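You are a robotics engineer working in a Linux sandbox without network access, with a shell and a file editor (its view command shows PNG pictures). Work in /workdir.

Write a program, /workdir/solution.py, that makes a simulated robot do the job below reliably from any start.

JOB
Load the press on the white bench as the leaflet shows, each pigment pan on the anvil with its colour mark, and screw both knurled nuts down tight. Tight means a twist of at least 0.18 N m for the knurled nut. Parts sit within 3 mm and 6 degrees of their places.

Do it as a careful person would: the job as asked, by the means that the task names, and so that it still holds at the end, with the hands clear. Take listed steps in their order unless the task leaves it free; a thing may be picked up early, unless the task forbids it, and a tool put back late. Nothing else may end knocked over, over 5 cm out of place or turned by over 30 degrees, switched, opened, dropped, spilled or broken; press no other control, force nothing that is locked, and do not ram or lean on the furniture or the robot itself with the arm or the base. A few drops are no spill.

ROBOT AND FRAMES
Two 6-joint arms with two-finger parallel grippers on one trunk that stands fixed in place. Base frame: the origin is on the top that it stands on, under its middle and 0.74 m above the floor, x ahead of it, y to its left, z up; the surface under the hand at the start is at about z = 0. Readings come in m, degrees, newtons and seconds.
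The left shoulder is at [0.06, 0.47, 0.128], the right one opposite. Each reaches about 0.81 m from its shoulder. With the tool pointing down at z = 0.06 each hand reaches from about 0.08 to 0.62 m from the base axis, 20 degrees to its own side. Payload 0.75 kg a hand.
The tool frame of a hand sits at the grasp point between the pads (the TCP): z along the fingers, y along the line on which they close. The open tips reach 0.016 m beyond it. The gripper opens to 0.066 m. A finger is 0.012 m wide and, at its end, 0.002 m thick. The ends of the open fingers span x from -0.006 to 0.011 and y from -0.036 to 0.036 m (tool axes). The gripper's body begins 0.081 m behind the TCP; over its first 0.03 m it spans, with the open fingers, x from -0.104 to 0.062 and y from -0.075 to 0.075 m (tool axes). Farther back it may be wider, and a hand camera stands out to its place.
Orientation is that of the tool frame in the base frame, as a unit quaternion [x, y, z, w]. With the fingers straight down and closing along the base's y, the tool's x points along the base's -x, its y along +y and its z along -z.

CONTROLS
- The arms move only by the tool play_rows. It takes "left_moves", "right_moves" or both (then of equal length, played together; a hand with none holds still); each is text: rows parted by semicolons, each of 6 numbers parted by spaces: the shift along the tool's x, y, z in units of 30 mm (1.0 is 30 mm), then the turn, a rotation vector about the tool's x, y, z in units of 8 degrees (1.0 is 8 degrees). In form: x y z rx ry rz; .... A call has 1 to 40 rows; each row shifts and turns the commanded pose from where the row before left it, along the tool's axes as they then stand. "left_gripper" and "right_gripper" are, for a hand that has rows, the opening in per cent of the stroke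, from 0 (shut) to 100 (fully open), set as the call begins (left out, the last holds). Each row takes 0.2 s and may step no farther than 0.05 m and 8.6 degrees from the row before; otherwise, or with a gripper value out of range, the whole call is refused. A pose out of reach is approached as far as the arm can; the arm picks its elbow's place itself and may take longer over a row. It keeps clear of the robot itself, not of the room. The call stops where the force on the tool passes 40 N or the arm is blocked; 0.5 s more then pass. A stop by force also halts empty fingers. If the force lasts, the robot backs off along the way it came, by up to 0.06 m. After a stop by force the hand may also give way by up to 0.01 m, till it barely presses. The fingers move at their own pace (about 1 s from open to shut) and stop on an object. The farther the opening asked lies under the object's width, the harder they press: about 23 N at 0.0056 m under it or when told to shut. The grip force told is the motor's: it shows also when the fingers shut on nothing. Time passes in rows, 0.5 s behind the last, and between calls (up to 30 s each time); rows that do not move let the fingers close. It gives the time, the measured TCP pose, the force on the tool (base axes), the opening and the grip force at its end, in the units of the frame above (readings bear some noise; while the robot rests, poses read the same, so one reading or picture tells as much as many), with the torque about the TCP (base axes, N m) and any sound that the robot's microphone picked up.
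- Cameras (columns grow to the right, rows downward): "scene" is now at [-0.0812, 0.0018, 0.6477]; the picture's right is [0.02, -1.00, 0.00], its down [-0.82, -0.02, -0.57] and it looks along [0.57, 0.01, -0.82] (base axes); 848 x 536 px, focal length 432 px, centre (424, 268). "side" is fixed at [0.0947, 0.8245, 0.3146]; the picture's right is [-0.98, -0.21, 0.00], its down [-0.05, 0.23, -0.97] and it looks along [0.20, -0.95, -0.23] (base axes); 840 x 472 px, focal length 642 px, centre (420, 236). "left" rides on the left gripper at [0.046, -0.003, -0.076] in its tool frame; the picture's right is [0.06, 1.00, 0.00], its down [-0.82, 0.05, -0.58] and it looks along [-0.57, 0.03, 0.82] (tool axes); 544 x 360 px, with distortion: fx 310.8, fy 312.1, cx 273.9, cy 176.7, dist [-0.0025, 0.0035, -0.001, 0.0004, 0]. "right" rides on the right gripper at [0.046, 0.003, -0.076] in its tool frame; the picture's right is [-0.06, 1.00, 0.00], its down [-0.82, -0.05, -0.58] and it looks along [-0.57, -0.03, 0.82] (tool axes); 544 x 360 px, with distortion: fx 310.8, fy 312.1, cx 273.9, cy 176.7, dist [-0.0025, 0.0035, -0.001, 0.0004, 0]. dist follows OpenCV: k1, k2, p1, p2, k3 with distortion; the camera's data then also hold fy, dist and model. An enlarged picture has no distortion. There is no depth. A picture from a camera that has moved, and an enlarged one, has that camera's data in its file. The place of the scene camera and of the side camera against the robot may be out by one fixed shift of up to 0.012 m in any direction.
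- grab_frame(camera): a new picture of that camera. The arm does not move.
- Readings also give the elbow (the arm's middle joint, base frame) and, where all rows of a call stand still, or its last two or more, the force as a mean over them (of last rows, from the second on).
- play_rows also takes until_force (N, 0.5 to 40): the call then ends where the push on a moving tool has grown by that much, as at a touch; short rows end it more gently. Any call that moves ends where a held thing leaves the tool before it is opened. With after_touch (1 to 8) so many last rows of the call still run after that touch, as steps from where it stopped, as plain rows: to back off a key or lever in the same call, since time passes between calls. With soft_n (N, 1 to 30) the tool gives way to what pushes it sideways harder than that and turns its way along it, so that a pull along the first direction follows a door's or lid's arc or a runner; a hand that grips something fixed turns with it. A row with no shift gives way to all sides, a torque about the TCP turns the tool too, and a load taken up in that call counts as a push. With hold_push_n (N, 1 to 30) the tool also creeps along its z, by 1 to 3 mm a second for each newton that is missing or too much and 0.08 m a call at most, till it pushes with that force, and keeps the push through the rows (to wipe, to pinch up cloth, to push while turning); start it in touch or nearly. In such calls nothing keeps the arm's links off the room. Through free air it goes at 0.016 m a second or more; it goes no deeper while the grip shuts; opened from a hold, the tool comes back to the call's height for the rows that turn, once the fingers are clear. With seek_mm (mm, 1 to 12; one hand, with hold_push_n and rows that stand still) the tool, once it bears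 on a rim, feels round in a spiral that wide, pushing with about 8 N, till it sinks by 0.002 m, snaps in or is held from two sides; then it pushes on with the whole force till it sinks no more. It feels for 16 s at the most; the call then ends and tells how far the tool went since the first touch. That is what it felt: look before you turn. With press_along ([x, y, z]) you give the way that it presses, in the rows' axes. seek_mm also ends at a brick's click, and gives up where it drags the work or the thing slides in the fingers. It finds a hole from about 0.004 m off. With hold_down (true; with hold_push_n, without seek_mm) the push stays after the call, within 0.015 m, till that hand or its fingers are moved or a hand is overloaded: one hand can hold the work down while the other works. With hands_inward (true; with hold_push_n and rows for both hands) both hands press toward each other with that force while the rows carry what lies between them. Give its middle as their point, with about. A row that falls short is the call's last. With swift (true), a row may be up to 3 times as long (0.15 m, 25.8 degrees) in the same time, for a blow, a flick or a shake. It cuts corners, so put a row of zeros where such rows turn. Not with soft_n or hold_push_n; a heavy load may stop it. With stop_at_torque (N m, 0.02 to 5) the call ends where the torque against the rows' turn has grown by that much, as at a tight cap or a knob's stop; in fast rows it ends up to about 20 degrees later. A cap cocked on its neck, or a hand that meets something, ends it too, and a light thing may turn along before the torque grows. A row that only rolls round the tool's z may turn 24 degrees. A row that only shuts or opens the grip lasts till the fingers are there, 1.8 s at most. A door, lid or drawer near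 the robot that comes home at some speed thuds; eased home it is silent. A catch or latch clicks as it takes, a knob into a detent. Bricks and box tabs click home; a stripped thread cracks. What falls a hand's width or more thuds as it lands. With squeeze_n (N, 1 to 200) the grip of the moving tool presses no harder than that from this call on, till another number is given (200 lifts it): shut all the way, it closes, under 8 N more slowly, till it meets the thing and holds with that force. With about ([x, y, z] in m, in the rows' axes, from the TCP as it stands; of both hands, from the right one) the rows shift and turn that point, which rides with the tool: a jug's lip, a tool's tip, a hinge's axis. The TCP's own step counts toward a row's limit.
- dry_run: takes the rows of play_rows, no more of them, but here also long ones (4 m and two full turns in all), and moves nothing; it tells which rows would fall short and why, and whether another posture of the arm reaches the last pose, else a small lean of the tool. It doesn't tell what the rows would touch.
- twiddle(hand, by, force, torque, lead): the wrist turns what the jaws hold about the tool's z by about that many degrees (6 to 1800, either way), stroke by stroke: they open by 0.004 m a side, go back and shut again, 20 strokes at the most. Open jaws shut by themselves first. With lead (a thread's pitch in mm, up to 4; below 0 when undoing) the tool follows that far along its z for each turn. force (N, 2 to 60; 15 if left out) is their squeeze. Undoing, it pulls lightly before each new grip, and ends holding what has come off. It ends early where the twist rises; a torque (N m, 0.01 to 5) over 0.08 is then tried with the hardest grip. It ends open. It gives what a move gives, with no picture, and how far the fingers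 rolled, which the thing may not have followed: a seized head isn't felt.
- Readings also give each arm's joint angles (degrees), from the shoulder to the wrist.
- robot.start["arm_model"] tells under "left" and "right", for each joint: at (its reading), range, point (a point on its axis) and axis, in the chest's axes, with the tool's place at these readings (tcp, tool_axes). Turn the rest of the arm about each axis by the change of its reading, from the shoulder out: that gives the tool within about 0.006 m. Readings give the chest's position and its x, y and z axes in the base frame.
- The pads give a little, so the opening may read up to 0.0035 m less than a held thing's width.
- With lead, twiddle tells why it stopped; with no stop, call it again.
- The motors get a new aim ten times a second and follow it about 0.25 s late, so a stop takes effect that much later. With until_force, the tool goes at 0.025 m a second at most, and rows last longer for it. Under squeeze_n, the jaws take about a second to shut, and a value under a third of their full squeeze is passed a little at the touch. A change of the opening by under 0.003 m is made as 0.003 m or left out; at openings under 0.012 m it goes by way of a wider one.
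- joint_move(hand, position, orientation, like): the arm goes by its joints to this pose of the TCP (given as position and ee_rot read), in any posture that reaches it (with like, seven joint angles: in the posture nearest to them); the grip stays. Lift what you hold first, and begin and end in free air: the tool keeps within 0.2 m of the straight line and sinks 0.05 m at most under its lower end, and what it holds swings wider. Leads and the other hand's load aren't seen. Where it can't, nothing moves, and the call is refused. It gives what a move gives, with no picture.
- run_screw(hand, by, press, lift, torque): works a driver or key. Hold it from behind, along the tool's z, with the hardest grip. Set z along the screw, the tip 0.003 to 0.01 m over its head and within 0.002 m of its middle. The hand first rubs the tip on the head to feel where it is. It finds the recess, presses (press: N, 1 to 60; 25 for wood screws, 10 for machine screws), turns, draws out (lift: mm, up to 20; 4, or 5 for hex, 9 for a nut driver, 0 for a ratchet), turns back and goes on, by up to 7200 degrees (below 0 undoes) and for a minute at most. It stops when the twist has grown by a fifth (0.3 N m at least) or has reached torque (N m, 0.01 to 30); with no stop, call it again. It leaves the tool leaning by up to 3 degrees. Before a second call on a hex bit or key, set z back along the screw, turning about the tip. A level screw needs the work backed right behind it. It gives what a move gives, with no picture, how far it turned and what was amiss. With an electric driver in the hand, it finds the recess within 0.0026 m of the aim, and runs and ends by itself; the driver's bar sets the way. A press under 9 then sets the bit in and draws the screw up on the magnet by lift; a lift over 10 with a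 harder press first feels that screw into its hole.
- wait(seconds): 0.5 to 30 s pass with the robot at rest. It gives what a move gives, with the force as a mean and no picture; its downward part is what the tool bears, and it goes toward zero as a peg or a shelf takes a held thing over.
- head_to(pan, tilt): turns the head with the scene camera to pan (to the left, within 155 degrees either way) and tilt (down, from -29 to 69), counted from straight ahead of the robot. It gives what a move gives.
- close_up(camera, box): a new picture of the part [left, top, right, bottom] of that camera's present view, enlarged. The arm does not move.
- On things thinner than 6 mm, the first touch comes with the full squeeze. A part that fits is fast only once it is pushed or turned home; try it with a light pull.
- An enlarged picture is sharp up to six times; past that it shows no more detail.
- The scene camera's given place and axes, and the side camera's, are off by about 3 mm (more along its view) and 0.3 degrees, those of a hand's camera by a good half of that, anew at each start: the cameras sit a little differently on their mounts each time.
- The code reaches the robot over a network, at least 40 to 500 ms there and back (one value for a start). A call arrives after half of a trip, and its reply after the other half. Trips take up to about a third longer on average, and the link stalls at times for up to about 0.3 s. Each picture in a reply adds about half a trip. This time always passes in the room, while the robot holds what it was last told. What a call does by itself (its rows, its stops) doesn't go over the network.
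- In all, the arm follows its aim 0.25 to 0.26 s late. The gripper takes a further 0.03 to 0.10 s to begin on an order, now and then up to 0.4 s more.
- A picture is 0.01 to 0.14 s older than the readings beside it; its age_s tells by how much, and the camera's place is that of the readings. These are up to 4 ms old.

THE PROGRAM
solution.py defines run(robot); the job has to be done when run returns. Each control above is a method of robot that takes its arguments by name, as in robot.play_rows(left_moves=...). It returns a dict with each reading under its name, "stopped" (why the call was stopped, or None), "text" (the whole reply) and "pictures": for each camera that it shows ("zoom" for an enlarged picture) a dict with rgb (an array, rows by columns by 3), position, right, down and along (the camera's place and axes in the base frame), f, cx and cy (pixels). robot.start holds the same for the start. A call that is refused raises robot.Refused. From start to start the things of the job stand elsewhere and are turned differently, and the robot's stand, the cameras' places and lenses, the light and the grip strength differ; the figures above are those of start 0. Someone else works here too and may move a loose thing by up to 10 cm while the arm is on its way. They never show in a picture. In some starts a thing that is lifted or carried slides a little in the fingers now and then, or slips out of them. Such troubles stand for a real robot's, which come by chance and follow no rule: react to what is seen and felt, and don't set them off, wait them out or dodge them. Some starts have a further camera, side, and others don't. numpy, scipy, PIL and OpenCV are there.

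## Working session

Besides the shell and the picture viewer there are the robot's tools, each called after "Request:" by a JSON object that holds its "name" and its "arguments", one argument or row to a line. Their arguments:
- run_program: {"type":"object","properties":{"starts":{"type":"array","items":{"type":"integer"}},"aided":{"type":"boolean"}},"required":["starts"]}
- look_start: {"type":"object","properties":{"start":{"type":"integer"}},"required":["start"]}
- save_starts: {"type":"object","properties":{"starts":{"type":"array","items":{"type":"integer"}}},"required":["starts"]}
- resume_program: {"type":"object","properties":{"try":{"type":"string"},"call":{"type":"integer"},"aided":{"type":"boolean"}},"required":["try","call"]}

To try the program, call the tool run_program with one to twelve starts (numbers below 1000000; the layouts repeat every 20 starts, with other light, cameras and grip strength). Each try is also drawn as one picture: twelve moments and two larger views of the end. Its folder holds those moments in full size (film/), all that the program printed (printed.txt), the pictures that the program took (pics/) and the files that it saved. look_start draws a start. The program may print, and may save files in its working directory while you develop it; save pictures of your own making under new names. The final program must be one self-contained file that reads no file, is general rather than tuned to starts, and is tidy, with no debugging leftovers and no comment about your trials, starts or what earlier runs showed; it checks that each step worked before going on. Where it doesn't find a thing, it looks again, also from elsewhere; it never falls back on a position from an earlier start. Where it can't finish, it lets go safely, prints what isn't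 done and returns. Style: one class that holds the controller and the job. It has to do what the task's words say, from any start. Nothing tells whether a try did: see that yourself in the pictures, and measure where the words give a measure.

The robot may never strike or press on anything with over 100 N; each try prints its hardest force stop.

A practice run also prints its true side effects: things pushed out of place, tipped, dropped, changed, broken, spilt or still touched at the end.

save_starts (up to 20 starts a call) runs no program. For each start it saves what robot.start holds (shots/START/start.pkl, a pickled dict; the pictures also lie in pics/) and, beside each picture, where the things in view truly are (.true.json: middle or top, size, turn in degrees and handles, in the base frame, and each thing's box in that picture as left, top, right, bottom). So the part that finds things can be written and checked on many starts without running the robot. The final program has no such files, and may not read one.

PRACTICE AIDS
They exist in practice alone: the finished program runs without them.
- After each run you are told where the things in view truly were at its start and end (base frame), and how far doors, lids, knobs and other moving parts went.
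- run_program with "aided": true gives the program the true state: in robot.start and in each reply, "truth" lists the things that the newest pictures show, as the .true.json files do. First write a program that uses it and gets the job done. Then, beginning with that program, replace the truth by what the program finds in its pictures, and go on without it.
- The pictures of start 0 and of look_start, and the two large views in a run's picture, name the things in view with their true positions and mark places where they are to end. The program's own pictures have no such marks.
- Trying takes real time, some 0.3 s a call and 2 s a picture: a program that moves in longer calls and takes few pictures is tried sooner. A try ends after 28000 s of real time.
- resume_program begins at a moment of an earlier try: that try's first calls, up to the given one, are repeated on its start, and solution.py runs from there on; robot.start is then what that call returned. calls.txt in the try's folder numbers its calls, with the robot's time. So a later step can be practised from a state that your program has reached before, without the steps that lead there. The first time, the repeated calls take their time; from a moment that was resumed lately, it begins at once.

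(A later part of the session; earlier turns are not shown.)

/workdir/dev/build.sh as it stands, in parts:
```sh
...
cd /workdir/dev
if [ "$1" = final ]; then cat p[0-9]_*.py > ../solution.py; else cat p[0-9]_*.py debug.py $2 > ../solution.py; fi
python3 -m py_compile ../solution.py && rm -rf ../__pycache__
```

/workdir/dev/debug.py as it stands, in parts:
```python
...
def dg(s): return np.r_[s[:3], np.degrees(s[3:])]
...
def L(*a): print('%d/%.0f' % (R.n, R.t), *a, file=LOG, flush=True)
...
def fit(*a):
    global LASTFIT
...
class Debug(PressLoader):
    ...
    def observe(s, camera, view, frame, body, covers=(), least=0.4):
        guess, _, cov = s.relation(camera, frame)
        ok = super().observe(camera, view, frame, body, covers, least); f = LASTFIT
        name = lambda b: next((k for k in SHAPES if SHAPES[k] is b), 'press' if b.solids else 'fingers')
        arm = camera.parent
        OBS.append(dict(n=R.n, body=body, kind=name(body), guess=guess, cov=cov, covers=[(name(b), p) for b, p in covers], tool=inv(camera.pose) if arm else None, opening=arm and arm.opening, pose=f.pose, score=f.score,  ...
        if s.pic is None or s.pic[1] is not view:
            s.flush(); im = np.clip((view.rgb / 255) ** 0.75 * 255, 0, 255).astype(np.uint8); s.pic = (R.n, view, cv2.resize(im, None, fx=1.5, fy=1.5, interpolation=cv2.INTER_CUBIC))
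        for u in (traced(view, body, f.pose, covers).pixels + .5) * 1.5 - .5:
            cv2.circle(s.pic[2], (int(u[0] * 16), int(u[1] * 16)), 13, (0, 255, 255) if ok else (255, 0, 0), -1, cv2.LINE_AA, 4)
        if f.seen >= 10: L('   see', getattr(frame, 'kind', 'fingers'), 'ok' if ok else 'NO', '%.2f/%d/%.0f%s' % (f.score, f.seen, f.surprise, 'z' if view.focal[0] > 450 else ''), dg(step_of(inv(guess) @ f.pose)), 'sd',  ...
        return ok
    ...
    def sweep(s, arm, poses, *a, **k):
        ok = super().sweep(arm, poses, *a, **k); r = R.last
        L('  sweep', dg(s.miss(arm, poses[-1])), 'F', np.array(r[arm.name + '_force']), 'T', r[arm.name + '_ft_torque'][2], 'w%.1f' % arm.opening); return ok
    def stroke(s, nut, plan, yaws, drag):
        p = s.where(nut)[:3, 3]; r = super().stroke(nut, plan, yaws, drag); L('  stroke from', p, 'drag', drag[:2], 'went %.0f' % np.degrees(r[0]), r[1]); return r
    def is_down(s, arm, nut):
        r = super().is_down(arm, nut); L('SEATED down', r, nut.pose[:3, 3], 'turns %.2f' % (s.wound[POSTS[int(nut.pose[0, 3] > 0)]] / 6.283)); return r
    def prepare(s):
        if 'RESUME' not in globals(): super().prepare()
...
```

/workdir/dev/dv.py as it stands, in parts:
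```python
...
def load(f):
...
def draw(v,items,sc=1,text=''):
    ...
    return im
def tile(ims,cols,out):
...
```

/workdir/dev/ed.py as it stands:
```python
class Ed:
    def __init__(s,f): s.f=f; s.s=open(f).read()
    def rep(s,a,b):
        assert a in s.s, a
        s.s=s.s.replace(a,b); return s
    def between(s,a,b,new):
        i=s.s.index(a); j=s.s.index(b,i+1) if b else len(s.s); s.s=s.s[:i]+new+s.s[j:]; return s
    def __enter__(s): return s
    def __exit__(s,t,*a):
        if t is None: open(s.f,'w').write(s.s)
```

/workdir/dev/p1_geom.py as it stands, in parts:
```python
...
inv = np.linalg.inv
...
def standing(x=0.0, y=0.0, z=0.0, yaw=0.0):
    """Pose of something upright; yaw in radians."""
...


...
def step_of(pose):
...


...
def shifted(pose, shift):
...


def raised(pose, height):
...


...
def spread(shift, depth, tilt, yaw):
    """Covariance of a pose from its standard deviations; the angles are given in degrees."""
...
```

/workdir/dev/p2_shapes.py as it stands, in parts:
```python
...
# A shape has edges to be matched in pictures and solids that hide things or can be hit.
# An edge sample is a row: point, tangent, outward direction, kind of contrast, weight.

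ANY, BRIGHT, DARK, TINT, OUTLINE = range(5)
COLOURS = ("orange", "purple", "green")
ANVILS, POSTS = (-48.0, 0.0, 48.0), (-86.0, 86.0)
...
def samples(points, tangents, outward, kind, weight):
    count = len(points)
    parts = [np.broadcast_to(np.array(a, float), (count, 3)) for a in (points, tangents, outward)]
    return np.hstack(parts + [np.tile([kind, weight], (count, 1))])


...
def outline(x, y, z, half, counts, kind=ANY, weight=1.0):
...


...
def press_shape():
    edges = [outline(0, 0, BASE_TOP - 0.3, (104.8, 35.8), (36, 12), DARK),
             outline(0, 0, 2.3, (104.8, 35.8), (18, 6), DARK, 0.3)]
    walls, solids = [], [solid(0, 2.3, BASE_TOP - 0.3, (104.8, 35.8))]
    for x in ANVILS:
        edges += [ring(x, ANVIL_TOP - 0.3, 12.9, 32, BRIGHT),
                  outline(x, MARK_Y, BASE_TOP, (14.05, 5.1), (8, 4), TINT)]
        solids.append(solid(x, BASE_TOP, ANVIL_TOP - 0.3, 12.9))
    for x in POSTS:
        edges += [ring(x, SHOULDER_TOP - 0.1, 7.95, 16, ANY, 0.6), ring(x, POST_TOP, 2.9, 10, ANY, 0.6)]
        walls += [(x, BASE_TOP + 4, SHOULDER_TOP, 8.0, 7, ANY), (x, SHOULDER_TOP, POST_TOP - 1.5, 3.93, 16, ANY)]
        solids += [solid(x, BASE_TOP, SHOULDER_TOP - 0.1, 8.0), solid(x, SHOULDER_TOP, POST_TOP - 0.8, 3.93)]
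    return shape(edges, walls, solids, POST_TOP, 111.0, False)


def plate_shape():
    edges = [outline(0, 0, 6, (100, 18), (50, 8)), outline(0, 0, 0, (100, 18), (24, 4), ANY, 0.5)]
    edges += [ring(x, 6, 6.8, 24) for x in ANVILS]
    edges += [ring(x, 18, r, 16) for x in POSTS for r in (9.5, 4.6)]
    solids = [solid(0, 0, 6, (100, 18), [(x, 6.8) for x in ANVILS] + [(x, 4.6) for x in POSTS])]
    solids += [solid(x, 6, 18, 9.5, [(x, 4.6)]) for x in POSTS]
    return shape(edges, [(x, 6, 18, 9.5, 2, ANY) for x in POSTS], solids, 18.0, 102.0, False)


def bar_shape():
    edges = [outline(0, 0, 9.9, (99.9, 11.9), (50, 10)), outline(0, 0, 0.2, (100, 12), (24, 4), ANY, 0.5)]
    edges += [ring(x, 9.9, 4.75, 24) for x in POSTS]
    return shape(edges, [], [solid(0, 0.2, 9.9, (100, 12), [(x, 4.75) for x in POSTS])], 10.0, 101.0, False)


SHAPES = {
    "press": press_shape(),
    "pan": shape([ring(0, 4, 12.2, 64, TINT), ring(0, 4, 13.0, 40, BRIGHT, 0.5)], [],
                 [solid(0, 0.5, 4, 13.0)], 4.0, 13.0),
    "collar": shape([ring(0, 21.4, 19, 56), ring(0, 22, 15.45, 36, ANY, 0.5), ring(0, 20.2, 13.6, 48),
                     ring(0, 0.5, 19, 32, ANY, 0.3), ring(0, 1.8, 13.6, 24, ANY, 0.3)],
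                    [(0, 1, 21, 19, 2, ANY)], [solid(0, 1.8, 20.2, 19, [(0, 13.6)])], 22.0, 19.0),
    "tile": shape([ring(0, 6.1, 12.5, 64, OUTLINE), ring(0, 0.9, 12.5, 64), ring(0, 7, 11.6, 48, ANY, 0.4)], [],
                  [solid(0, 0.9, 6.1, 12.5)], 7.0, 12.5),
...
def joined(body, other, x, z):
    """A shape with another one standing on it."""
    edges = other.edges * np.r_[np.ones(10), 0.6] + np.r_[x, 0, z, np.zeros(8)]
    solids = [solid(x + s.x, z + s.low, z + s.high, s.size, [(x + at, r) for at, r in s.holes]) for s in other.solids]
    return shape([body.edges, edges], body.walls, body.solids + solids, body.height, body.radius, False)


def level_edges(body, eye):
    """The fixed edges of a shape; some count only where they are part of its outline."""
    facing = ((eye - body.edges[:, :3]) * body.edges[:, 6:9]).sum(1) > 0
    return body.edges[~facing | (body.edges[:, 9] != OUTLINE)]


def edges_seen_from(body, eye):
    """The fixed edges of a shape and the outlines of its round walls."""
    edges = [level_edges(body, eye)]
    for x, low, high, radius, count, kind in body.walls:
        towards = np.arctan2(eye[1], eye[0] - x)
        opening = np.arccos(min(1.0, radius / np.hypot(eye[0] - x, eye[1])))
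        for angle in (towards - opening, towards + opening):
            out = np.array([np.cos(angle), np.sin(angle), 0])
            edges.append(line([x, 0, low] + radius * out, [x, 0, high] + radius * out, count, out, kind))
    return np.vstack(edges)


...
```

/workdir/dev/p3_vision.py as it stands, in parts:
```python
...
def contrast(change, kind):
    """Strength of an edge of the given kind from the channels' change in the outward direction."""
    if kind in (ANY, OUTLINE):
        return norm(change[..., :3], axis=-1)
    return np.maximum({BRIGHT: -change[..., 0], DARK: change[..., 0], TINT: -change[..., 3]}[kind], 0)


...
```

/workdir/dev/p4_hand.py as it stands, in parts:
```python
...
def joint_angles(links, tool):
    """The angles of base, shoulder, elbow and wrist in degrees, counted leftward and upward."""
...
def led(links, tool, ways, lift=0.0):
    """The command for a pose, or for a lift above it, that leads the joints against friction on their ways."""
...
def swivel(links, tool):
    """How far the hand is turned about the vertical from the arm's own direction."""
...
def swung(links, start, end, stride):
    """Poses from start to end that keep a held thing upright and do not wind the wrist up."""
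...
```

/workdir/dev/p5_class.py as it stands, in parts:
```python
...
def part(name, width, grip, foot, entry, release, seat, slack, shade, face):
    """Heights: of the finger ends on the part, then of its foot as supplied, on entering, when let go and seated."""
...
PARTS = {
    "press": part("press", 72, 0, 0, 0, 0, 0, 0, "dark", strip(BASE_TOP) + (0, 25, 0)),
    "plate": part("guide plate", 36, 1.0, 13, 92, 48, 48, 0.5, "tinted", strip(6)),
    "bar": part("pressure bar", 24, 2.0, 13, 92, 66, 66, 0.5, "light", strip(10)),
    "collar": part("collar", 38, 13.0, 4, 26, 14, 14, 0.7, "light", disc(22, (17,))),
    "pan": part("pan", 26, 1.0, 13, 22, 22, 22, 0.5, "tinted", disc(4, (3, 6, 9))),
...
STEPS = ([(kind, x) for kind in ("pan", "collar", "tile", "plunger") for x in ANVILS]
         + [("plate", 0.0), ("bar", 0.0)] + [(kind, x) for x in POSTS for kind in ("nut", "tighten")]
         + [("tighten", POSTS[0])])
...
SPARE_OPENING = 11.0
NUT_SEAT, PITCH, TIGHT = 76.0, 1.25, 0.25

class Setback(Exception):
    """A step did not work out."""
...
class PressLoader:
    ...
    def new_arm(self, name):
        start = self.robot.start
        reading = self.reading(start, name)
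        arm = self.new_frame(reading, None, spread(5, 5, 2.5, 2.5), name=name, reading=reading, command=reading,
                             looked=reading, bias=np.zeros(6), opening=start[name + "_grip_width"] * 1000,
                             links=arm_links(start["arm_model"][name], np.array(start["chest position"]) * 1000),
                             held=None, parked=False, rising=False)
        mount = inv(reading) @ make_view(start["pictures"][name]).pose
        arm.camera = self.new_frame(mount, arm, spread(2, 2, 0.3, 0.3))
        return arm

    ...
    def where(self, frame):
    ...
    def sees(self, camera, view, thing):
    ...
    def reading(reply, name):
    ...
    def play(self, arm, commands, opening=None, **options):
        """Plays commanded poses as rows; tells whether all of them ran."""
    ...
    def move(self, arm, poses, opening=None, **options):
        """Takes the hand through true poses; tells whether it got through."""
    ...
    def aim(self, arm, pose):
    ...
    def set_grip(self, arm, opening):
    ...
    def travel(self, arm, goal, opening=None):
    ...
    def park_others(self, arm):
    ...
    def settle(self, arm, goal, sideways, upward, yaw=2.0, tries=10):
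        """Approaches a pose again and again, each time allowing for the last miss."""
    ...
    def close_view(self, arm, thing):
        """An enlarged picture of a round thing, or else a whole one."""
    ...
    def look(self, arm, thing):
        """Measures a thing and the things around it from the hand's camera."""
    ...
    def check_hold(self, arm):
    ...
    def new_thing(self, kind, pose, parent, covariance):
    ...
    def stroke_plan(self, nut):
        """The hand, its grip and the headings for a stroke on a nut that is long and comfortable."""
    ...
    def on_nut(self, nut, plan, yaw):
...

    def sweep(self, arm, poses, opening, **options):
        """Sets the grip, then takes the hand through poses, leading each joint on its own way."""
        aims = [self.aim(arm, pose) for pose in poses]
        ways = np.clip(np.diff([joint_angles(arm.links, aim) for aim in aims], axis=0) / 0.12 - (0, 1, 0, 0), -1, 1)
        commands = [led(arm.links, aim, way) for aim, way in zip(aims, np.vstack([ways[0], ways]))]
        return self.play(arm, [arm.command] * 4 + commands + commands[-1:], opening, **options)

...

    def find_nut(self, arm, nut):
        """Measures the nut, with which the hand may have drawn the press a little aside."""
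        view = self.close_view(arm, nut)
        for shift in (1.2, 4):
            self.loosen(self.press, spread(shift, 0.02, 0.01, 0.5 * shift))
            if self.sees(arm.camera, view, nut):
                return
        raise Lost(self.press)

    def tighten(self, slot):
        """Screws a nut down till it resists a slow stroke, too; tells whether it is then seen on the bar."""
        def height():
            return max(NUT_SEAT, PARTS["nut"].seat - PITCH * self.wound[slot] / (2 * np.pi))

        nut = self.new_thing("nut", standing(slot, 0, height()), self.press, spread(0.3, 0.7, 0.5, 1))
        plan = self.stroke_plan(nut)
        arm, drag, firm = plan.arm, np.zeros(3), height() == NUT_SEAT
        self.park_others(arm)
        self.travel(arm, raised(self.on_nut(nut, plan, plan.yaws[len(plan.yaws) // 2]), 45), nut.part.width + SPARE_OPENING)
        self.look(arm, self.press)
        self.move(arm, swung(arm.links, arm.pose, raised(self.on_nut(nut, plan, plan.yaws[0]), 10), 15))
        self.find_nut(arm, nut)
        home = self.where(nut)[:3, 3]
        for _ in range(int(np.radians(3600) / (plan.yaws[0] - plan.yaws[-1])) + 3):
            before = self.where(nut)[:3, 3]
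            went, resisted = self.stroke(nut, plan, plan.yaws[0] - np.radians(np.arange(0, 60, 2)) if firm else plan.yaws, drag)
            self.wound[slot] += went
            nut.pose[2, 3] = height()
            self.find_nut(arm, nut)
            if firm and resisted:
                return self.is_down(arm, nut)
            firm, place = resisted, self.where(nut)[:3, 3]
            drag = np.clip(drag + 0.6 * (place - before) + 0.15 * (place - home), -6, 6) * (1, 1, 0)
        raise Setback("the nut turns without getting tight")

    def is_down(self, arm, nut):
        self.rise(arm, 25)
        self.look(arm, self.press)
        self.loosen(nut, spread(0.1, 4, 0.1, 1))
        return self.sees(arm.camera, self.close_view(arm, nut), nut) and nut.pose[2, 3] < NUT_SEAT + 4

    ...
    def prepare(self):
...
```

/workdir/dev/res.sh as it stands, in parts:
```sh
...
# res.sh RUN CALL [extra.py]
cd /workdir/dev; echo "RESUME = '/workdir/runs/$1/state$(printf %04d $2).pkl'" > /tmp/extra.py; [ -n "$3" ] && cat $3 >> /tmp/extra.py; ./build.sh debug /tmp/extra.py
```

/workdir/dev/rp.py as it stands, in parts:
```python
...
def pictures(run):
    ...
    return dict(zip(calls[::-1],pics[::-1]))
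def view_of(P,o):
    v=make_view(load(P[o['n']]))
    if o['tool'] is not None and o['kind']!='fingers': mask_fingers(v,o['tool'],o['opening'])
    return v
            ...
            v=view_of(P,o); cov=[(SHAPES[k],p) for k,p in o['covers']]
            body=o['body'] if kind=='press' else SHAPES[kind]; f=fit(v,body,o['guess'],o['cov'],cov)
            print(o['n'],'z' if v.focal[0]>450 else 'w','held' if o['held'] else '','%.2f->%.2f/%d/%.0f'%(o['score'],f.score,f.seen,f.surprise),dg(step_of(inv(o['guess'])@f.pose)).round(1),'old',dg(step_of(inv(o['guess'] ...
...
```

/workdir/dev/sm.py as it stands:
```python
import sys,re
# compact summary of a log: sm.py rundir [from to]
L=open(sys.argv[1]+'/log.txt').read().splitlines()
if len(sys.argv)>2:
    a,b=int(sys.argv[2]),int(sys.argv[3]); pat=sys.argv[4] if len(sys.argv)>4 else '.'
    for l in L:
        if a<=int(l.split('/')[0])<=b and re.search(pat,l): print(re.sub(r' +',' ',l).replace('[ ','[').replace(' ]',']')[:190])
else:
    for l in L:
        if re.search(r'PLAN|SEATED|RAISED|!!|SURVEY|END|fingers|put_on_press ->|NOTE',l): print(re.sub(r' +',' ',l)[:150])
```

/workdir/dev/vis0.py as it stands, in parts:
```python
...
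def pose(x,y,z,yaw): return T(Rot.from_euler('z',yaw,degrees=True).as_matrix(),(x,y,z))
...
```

```bash
cd /workdir; D=$(ls -d runs/* | tail -1); python3 dev/sm.py $D 0 590 'stroke from|sweep' | cut -c1-120 | awk 'NR%6<2'; python3 dev/sm.py $D 0 900 'NOTE|!!|SEATED|RAISED' | cut -c1-110; ls $D/*.pkl
```

```text
525/1031 sweep [1.6 -0.6 0.5 0.1 0.3 -0.7] F [0.3 4. -0.8] T -0.01 w25.7
537/1076 stroke from [134.3 29.4 85.7] drag [-0.1 0.] went 159 False
540/1086 sweep [0.6 -0.3 -0.9 0.2 0.3 -0.3] F [1.9 8.6 3.] T 0.07 w27.9
553/1134 stroke from [133.6 29.1 84.] drag [-0.8 -0.3] went 159 False
556/1145 sweep [1.1 0. -0.6 0.3 0.2 -0.8] F [1.6 12.2 6.6] T 0.11 w26.0
568/1192 stroke from [133.9 28.9 82.4] drag [-0.8 -0.6] went 158 False
572/1204 sweep [0.9 0.2 -1.4 -0.1 0.2 -0.7] F [2.2 12. 7.1] T 0.08 w27.9
585/1254 stroke from [133.5 29.8 80.7] drag [-1.4 -0.] went 159 False
588/1264 sweep [2.2 -0. -0.3 0.1 -0.3 -0.7] F [0.9 8.4 5.9] T 0.07 w25.7
609/1310 NOTE 0 118 [0.8 0.3 -0.4 -1.7] T 0.22 w27.9 33.2
610/1312 NOTE 0 121 [0.8 0.3 -0.4 -2.] T 0.27 w27.9 33.2
611/1314 NOTE 0 123 [0.8 0.2 -0.3 -1.8] T 0.33 w27.9 33.5
612/1316 NOTE 0 126 [0.5 -0.1 -0.5 -2.2] T 0.25 w27.9 33.1
613/1318 NOTE 0 128 [0.4 -0.1 -0.5 -2.2] T 0.26 w27.9 33.2
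614/1320 NOTE 0 131 [-0.3 -0.5 -0.3 -1.9] T 0.24 w27.9 33.2
615/1322 NOTE 0 133 [-0.7 -0.6 -0.3 -1.5] T 0.21 w27.6 32.6
618/1330 NOTE nut [134. 29.3 79.6]
621/1336 NOTE 1 2 [-0.4 -0.1 0.5 -1.1] T 0.13 w27.3 32.8
622/1338 NOTE 1 5 [-0.3 -0. 0.6 -0.7] T 0.09 w27.0 32.9
623/1340 NOTE 1 8 [-0.3 0. 0.6 -0.5] T 0.03 w26.7 32.3
624/1343 NOTE 1 10 [-0.1 -0.1 0.7 -0.3] T -0.06 w26.4 33.1
625/1345 NOTE 1 12 [0.2 -0.3 0.4 -1.1] T 0.16 w26.0 33.0
626/1347 NOTE 1 15 [-0. -0.2 0.4 -2.1] T 0.29 w25.7 33.0
627/1349 NOTE 1 18 [-0. -0.2 0.4 -2.5] T 0.32 w25.7 33.2
628/1351 NOTE 1 20 [-0. -0.2 0.4 -3.] T 0.46 w25.7 32.8
629/1353 NOTE 1 22 [0. -0.1 0.4 -3.2] T 0.43 w25.7 32.6
630/1355 NOTE 1 25 [0. -0.1 0.4 -3.5] T 0.53 w25.7 32.8
631/1357 NOTE 1 28 [-0. -0.2 0.7 -3.6] T 0.5 w25.7 32.9
632/1359 !! play_rows None {'right hand out of reach, approached as far as the arm can': "row 1 (row 1: the ar
634/1361 NOTE nut [134.3 29.5 79.6]
637/1368 NOTE 2 2 [0.5 -0.1 0.6 -1.] T 0.14 w26.0 32.8
638/1370 NOTE 2 5 [0.3 0.2 0.7 -1.8] T 0.23 w25.7 33.0
639/1372 NOTE 2 8 [0.2 0.3 0.7 -3.2] T 0.48 w25.7 32.7
640/1374 NOTE 2 10 [0.2 0.2 0.7 -3.7] T 0.53 w26.0 32.8
641/1376 NOTE 2 12 [0.1 0.2 0.7 -3.8] T 0.57 w26.0 33.4
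642/1378 NOTE 2 15 [0. 0.3 0.7 -4.2] T 0.68 w26.0 33.0
643/1380 NOTE 2 18 [0. 0.4 0.8 -4.3] T 0.72 w26.0 33.3
644/1382 NOTE 2 20 [0. 0.3 1. -4.5] T 0.72 w26.0 32.9
647/1386 NOTE nut [134. 29.6 79.6]
650/1393 NOTE 3 2 [0.5 -0.6 0.5 -2.1] T 0.3 w27.9 32.9
651/1395 NOTE 3 5 [0.5 -0.5 0.6 -1.9] T 0.25 w27.9 33.2
652/1397 NOTE 3 8 [0.6 -0.5 0.6 -1.7] T 0.2 w27.6 33.2
653/1399 NOTE 3 10 [0.7 -0.6 0.6 -1.2] T 0.12 w27.6 33.1
654/1401 NOTE 3 12 [0.7 -0.6 0.6 -0.8] T 0.08 w27.3 33.4
655/1403 NOTE 3 15 [0.6 -0.6 0.6 -0.6] T 0.05 w27.0 32.6
656/1405 NOTE 3 18 [0.4 -0.5 0.7 -0.4] T 0.03 w26.4 33.1
657/1407 NOTE 3 20 [0.3 -0.5 0.7 -0.4] T 0.02 w26.4 33.6
658/1409 NOTE 3 22 [0.3 -0.5 0.8 -1.3] T 0.15 w26.0 32.4
659/1411 NOTE 3 25 [0.5 -0.7 0.8 -2.3] T 0.34 w25.7 32.6
660/1413 NOTE 3 28 [0.6 -1. 1. -3.5] T 0.55 w25.7 33.2
661/1416 NOTE 3 30 [0.8 -1.2 1. -4.] T 0.66 w26.0 32.9
662/1418 NOTE 3 32 [0.9 -1.4 1. -4.6] T 0.73 w26.0 32.8
665/1422 NOTE nut [134.3 29.4 79.6]
665/1422 tighten RAISED stop
runs/022_start5/obs.pkl
runs/022_start5/state0517.pkl
runs/022_start5/state0591.pkl
```

```bash
cd /workdir/dev
cat > /tmp/e.py <<'EOF'
import sys; sys.path.insert(0,'/workdir/dev')
from ed import Ed
with Ed('p5_class.py') as e:
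    e.rep('76.0, 1.25, 0.25','76.0, 1.25, 0.38')
    e.rep('''_grip_width"] * 1000
        return reply''','''_grip_width"] * 1000
            arm.twist = -np.dot(reply[arm.name + "_ft_torque"], arm.reading[:3, 2])
        return reply''')
    e.between('    def sweep(','    def find_nut','''    def sweep(self, arm, poses, **options):
        """Takes the hand through poses, leading each joint on its own way; tells whether it got through."""
        aims = [self.aim(arm, pose) for pose in poses]
        ways = np.clip(np.diff([joint_angles(arm.links, aim) for aim in aims], axis=0) / 0.12 - (0, 1, 0, 0), -1, 1)
        commands = [led(arm.links, aim, way) for aim, way in zip(aims, np.vstack([ways[0], ways]))]
        return self.play(arm, commands + commands[-1:], **options)

    def stroke(self, nut, plan, drag, firm):
        """Turns the nut once, freely or in small firm steps, and swings back; tells whether the nut resisted."""
        arm, first, span = plan.arm, plan.yaws[0], plan.yaws[0] - plan.yaws[-1]
        yaws = first - np.radians(np.arange(0, 61, 4)) if firm else plan.yaws
        poses = [shifted(self.on_nut(nut, plan, yaw), (0, 0, -1.5) - drag * (first - yaw) / span) for yaw in yaws]
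        self.settle(arm, self.on_nut(nut, plan, first), 1.3, 1.5, tries=5)
        self.set_grip(arm, 0)
        if abs(arm.opening - nut.part.width) > 5:
            raise Setback("the fingers miss the nut")
        if firm:
            for step in zip(poses, poses[1:]):
                if not self.sweep(arm, step) or arm.twist > TIGHT:
                    break
            resisted = arm.twist > TIGHT
        else:
            resisted = not self.sweep(arm, poses, stop_at_torque=0.2) or arm.twist > 0.2
        went = swivel(arm.links, poses[0]) - swivel(arm.links, arm.pose)
        self.wound[nut.slot] += went
        way_back = [self.on_nut(nut, plan, yaw) for yaw in np.linspace(first - went, first, int(abs(went) / 0.125) + 2)]
        self.move(arm, [arm.pose] * 4 + [raised(pose, 10) for pose in [arm.pose] + way_back], nut.part.width + SPARE_OPENING)
        return resisted

''')
    e.between('    def tighten(','    def is_down','''    def nut_height(self, slot):
        return max(NUT_SEAT, PARTS["nut"].seat - PITCH * self.wound[slot] / (2 * np.pi))

    def tighten(self, slot):
        """Screws a nut down till it resists a firm stroke; tells whether it is then seen on the bar."""
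        nut = self.new_thing("nut", standing(slot, 0, self.nut_height(slot)), self.press, spread(0.3, 0.7, 0.5, 1))
        nut.slot = slot
        plan = self.stroke_plan(nut)
        arm, drag, firm = plan.arm, np.zeros(3), self.nut_height(slot) < NUT_SEAT + 0.8
        self.park_others(arm)
        self.travel(arm, raised(self.on_nut(nut, plan, plan.yaws.mean()), 45), nut.part.width + SPARE_OPENING)
        self.look(arm, self.press)
        self.move(arm, swung(arm.links, arm.pose, raised(self.on_nut(nut, plan, plan.yaws[0]), 10), 15))
        home = place = self.find_nut(arm, nut)
        for _ in range(int(20 * np.pi / np.ptp(plan.yaws)) + 6):
            resisted = self.stroke(nut, plan, drag, firm)
            before, place = place, self.find_nut(arm, nut)
            if firm and resisted:
                return self.is_down(arm, nut)
            firm, drag = resisted, np.clip(drag + 0.6 * (place - before) + 0.15 * (place - home), -6, 6) * (1, 1, 0)
        raise Setback("the nut turns without getting tight")

''')
    e.rep('''        view = self.close_view(arm, nut)
        for shift in (1.2, 4):''','''        nut.pose[2, 3] = self.nut_height(nut.slot)
        view = self.close_view(arm, nut)
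        for shift in (1.2, 4):''')
    e.rep('''            if self.sees(arm.camera, view, nut):
                return
''','''            if self.sees(arm.camera, view, nut):
                return self.where(nut)[:3, 3]
''')
with Ed('p2_shapes.py') as e:
    e.rep('''# An edge sample is a row: point, tangent, outward direction, kind of contrast, weight.''','''# An edge sample is a row: point, tangent, outward direction, kind of contrast, weight as a part of
# the outline, and weight on the near side, where an upper edge only parts two faces of one colour.''')
    e.rep('ANY, BRIGHT, DARK, TINT, OUTLINE = range(5)\nCOLOURS = ("orange", "purple", "green")','ANY, BRIGHT, DARK, TINT = range(4)')
    e.rep('np.tile([kind, weight], (count, 1))','np.tile(np.r_[kind, np.broadcast_to(weight, 2)], (count, 1))')
    e.rep('(36, 12), DARK),','(36, 12), DARK, (1, 0.3)),')
    e.rep('''outline(0, 0, 6, (100, 18), (50, 8)), outline(0, 0, 0, (100, 18), (24, 4), ANY, 0.5)]''','''outline(0, 0, 6, (100, 18), (50, 8), TINT, (1, 0.25)), outline(0, 0, 0, (100, 18), (50, 8), TINT, 0.75)]''')
    e.rep('''    edges = [outline(0, 0, 9.9, (99.9, 11.9), (50, 10)), outline(0, 0, 0.2, (100, 12), (24, 4), ANY, 0.5)]''','''    edges = [outline(0, 0, 9.9, (99.9, 11.9), (50, 10), ANY, (1, 0.25)), outline(0, 0, 0.2, (100, 12), (50, 10), ANY, 0.75)]''')
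    e.rep('64, OUTLINE)','64, ANY, (1, 0))')
    e.rep('np.r_[np.ones(10), 0.6] + np.r_[x, 0, z, np.zeros(8)]','np.r_[np.ones(10), 0.6, 0.6] + np.r_[x, 0, z, np.zeros(9)]')
    e.between('def level_edges','def edges_seen_from','''def level_edges(body, eye):
    """The fixed edges of a shape, with the weights that they have from this side."""
    edges = body.edges.copy()
    near = ((eye - edges[:, :3]) * edges[:, 6:9]).sum(1) > 0
    edges[near, 10] = edges[near, 11]
    return edges[edges[:, 10] > 0]


''')
with Ed('p3_vision.py') as e:
    e.rep('if kind in (ANY, OUTLINE):','if kind == ANY:'); e.rep('kind in (ANY, OUTLINE)','kind == ANY')
with Ed('debug.py') as e:
    e.rep('''    def stroke(s, nut, plan, yaws, drag):
        p = s.where(nut)[:3, 3]; r = super().stroke(nut, plan, yaws, drag); L('  stroke from', p, 'drag', drag[:2], 'went %.0f' % np.degrees(r[0]), r[1]); return r''','''    def stroke(s, nut, plan, drag, firm):
        p = s.where(nut)[:3, 3]; r = super().stroke(nut, plan, drag, firm); L('  stroke from', p, 'drag', drag[:2], 'turns %.2f' % (s.wound[nut.slot] / 6.283), firm, r); return r''')
    e.rep("'T', r[arm.name + '_ft_torque'][2], 'w%.1f' % arm.opening); return ok","'T %.2f' % arm.twist, 'w%.1f' % arm.opening, ok); return ok")
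    e.rep("OBS.append(dict(n=R.n, body=body,", "OBS.append(dict(n=R.n, loaded=len(STEPS) - len(s.steps), arm=arm and arm.name, reading=arm and arm.reading, world=s.where(frame),")
    e.rep("    def prepare(s):", "    def check_hold(s, arm):\n        if arm.held and not arm.held.part.width - 4.5 < arm.opening < arm.held.part.width + 2.5: L('NOTE lost hold', arm.held.kind, arm.opening)\n        super().check_hold(arm)\n    def prepare(s):")
with Ed('rp.py') as e:
    e.rep("o['body'] if kind=='press'","loaded(o['loaded']) if kind=='press'")
    e.rep("def view_of","""@cache
def loaded(n):
    b=SHAPES['press']
    for k,x in STEPS[:n]:
        if k not in ('tile','nut','tighten'): b=joined(b,SHAPES[k],x,PARTS[k].seat)
    return b
def view_of""")
EOF
python3 /tmp/e.py; cat > t1.py <<'EOF'
from rp import *
ims=[]
for run,ns in (('017_start5',{430:13,432:13,434:13,455:13,467:14}),('018_start5',{467:14,472:14,489:14,493:14,501:14,505:14,516:14,525:14}),('021_start5',{520:14})):
    run='/workdir/runs/'+run; P=pictures(run); seen=set()
    for o in pickle.load(open(run+'/obs.pkl','rb')):
        if o['kind']=='press' and o['n'] in ns and o['n'] not in seen:
            seen.add(o['n']); v=view_of(P,o); cov=[(SHAPES[k],p) for k,p in o['covers']]; g=o['guess']; b=loaded(ns[o['n']])
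            f=fit(v,b,g,o['cov'],cov)
            print(o['n'],'%.2f->%.2f/%d/%.0f'%(o['score'],f.score,f.seen,f.surprise),dg(step_of(inv(g)@f.pose)).round(1),'old',dg(step_of(inv(g)@o['pose'])).round(1))
            ims.append(draw(v,[(b,f.pose,cov)],1.2,str(o['n'])))
tile([ims[k] for k in (1,4,7,8,9,13)],3,'/tmp/m.png')
EOF
python3 t1.py
```

```text
430 0.58->0.59/70/0 [-1.6 -2.2  2.3 -0.1  0.6  0.1] old [-0.9 -2.3  1.5 -0.6  0.5 -0.2]
432 0.57->0.60/76/24 [-0.  -1.9 -0.4 -1.1 -0.3  0.2] old [ 0.7 -2.2 -1.5 -1.6 -0.4 -0.2]
434 0.79->0.74/46/30 [ 0.2  1.6  0.6  1.8 -0.6  0.2] old [ 0.1  1.4  1.3  1.3 -0.4  0.3]
455 0.73->0.68/116/16 [-0.3  0.3 -0.7  1.  -0.   0.3] old [-0.2  0.4 -0.9  0.7 -0.2  0.2]
467 0.74->0.74/126/2 [-3.8 -2.4 -1.6 -1.5  1.6  0.2] old [-4.4 -4.9  7.3 -1.5  2.   0.3]
467 0.76->0.73/128/4 [-3.6 -2.1 -1.9 -1.4  1.6  0.3] old [-2.2 -4.7  6.8 -1.5  0.7  0.1]
472 0.53->0.59/109/60 [-0.6  1.9 -6.2  0.1 -0.3 -0.3] old [-0.5  2.4 -5.2  2.4 -0.4 -0.3]
489 0.67->0.63/238/25 [ 1.5 -0.  -6.5 -0.2  0.4 -0.9] old [ 1.6 -0.1 -6.6  0.1  0.3 -0.9]
493 0.61->0.59/266/37 [ 2.5  1.6 -1.4 -0.  -0.2  0.1] old [ 1.   1.4 -1.1  0.1 -0.8  0. ]
501 0.63->0.59/154/6 [2.4 0.7 0.1 0.4 0.6 0.1] old [ 2.7  0.6 -0.5  0.2  0.4  0.2]
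505 0.67->0.57/91/2 [-0.1  0.6 -0.1 -0.1  0.1  0.2] old [-0.3  0.8  0.2 -0.1  0.2  0.2]
516 0.69->0.63/124/7 [-0.5 -0.2  0.8 -0.4 -0.1 -0.1] old [-0.7 -0.1  1.  -0.5 -0.  -0.1]
525 0.63->0.64/37/36 [ 3.2 -1.  -8.9 -2.5  0.2  0.2] old [ 3.2 -0.9 -8.1 -2.4 -0.2  0.2]
520 0.48->0.45/146/77 [ 3.3 -0.4 -2.6 -1.1 -0.2 -0.5] old [ 4.3 -0.6  1.5  0.6 -0.4 -0.3]
```

```bash
cd /workdir; wc -l dev/p*.py dev/debug.py; cat dev/build.sh dev/res.sh
```

```text
   83 dev/p1_geom.py
  193 dev/p2_shapes.py
  232 dev/p3_vision.py
  117 dev/p4_hand.py
  817 dev/p5_class.py
    4 dev/p9_run.py
   16 dev/plot.py
  114 dev/debug.py
 1576 total
#!/bin/sh
# build.sh final | debug [extra.py]
cd /workdir/dev
if [ "$1" = final ]; then cat p[0-9]_*.py > ../solution.py; else cat p[0-9]_*.py debug.py $2 > ../solution.py; fi
python3 -m py_compile ../solution.py && rm -rf ../__pycache__
#!/bin/sh
# res.sh RUN CALL [extra.py]
cd /workdir/dev; echo "RESUME = '/workdir/runs/$1/state$(printf %04d $2).pkl'" > /tmp/extra.py; [ -n "$3" ] && cat $3 >> /tmp/extra.py; ./build.sh debug /tmp/extra.py
```

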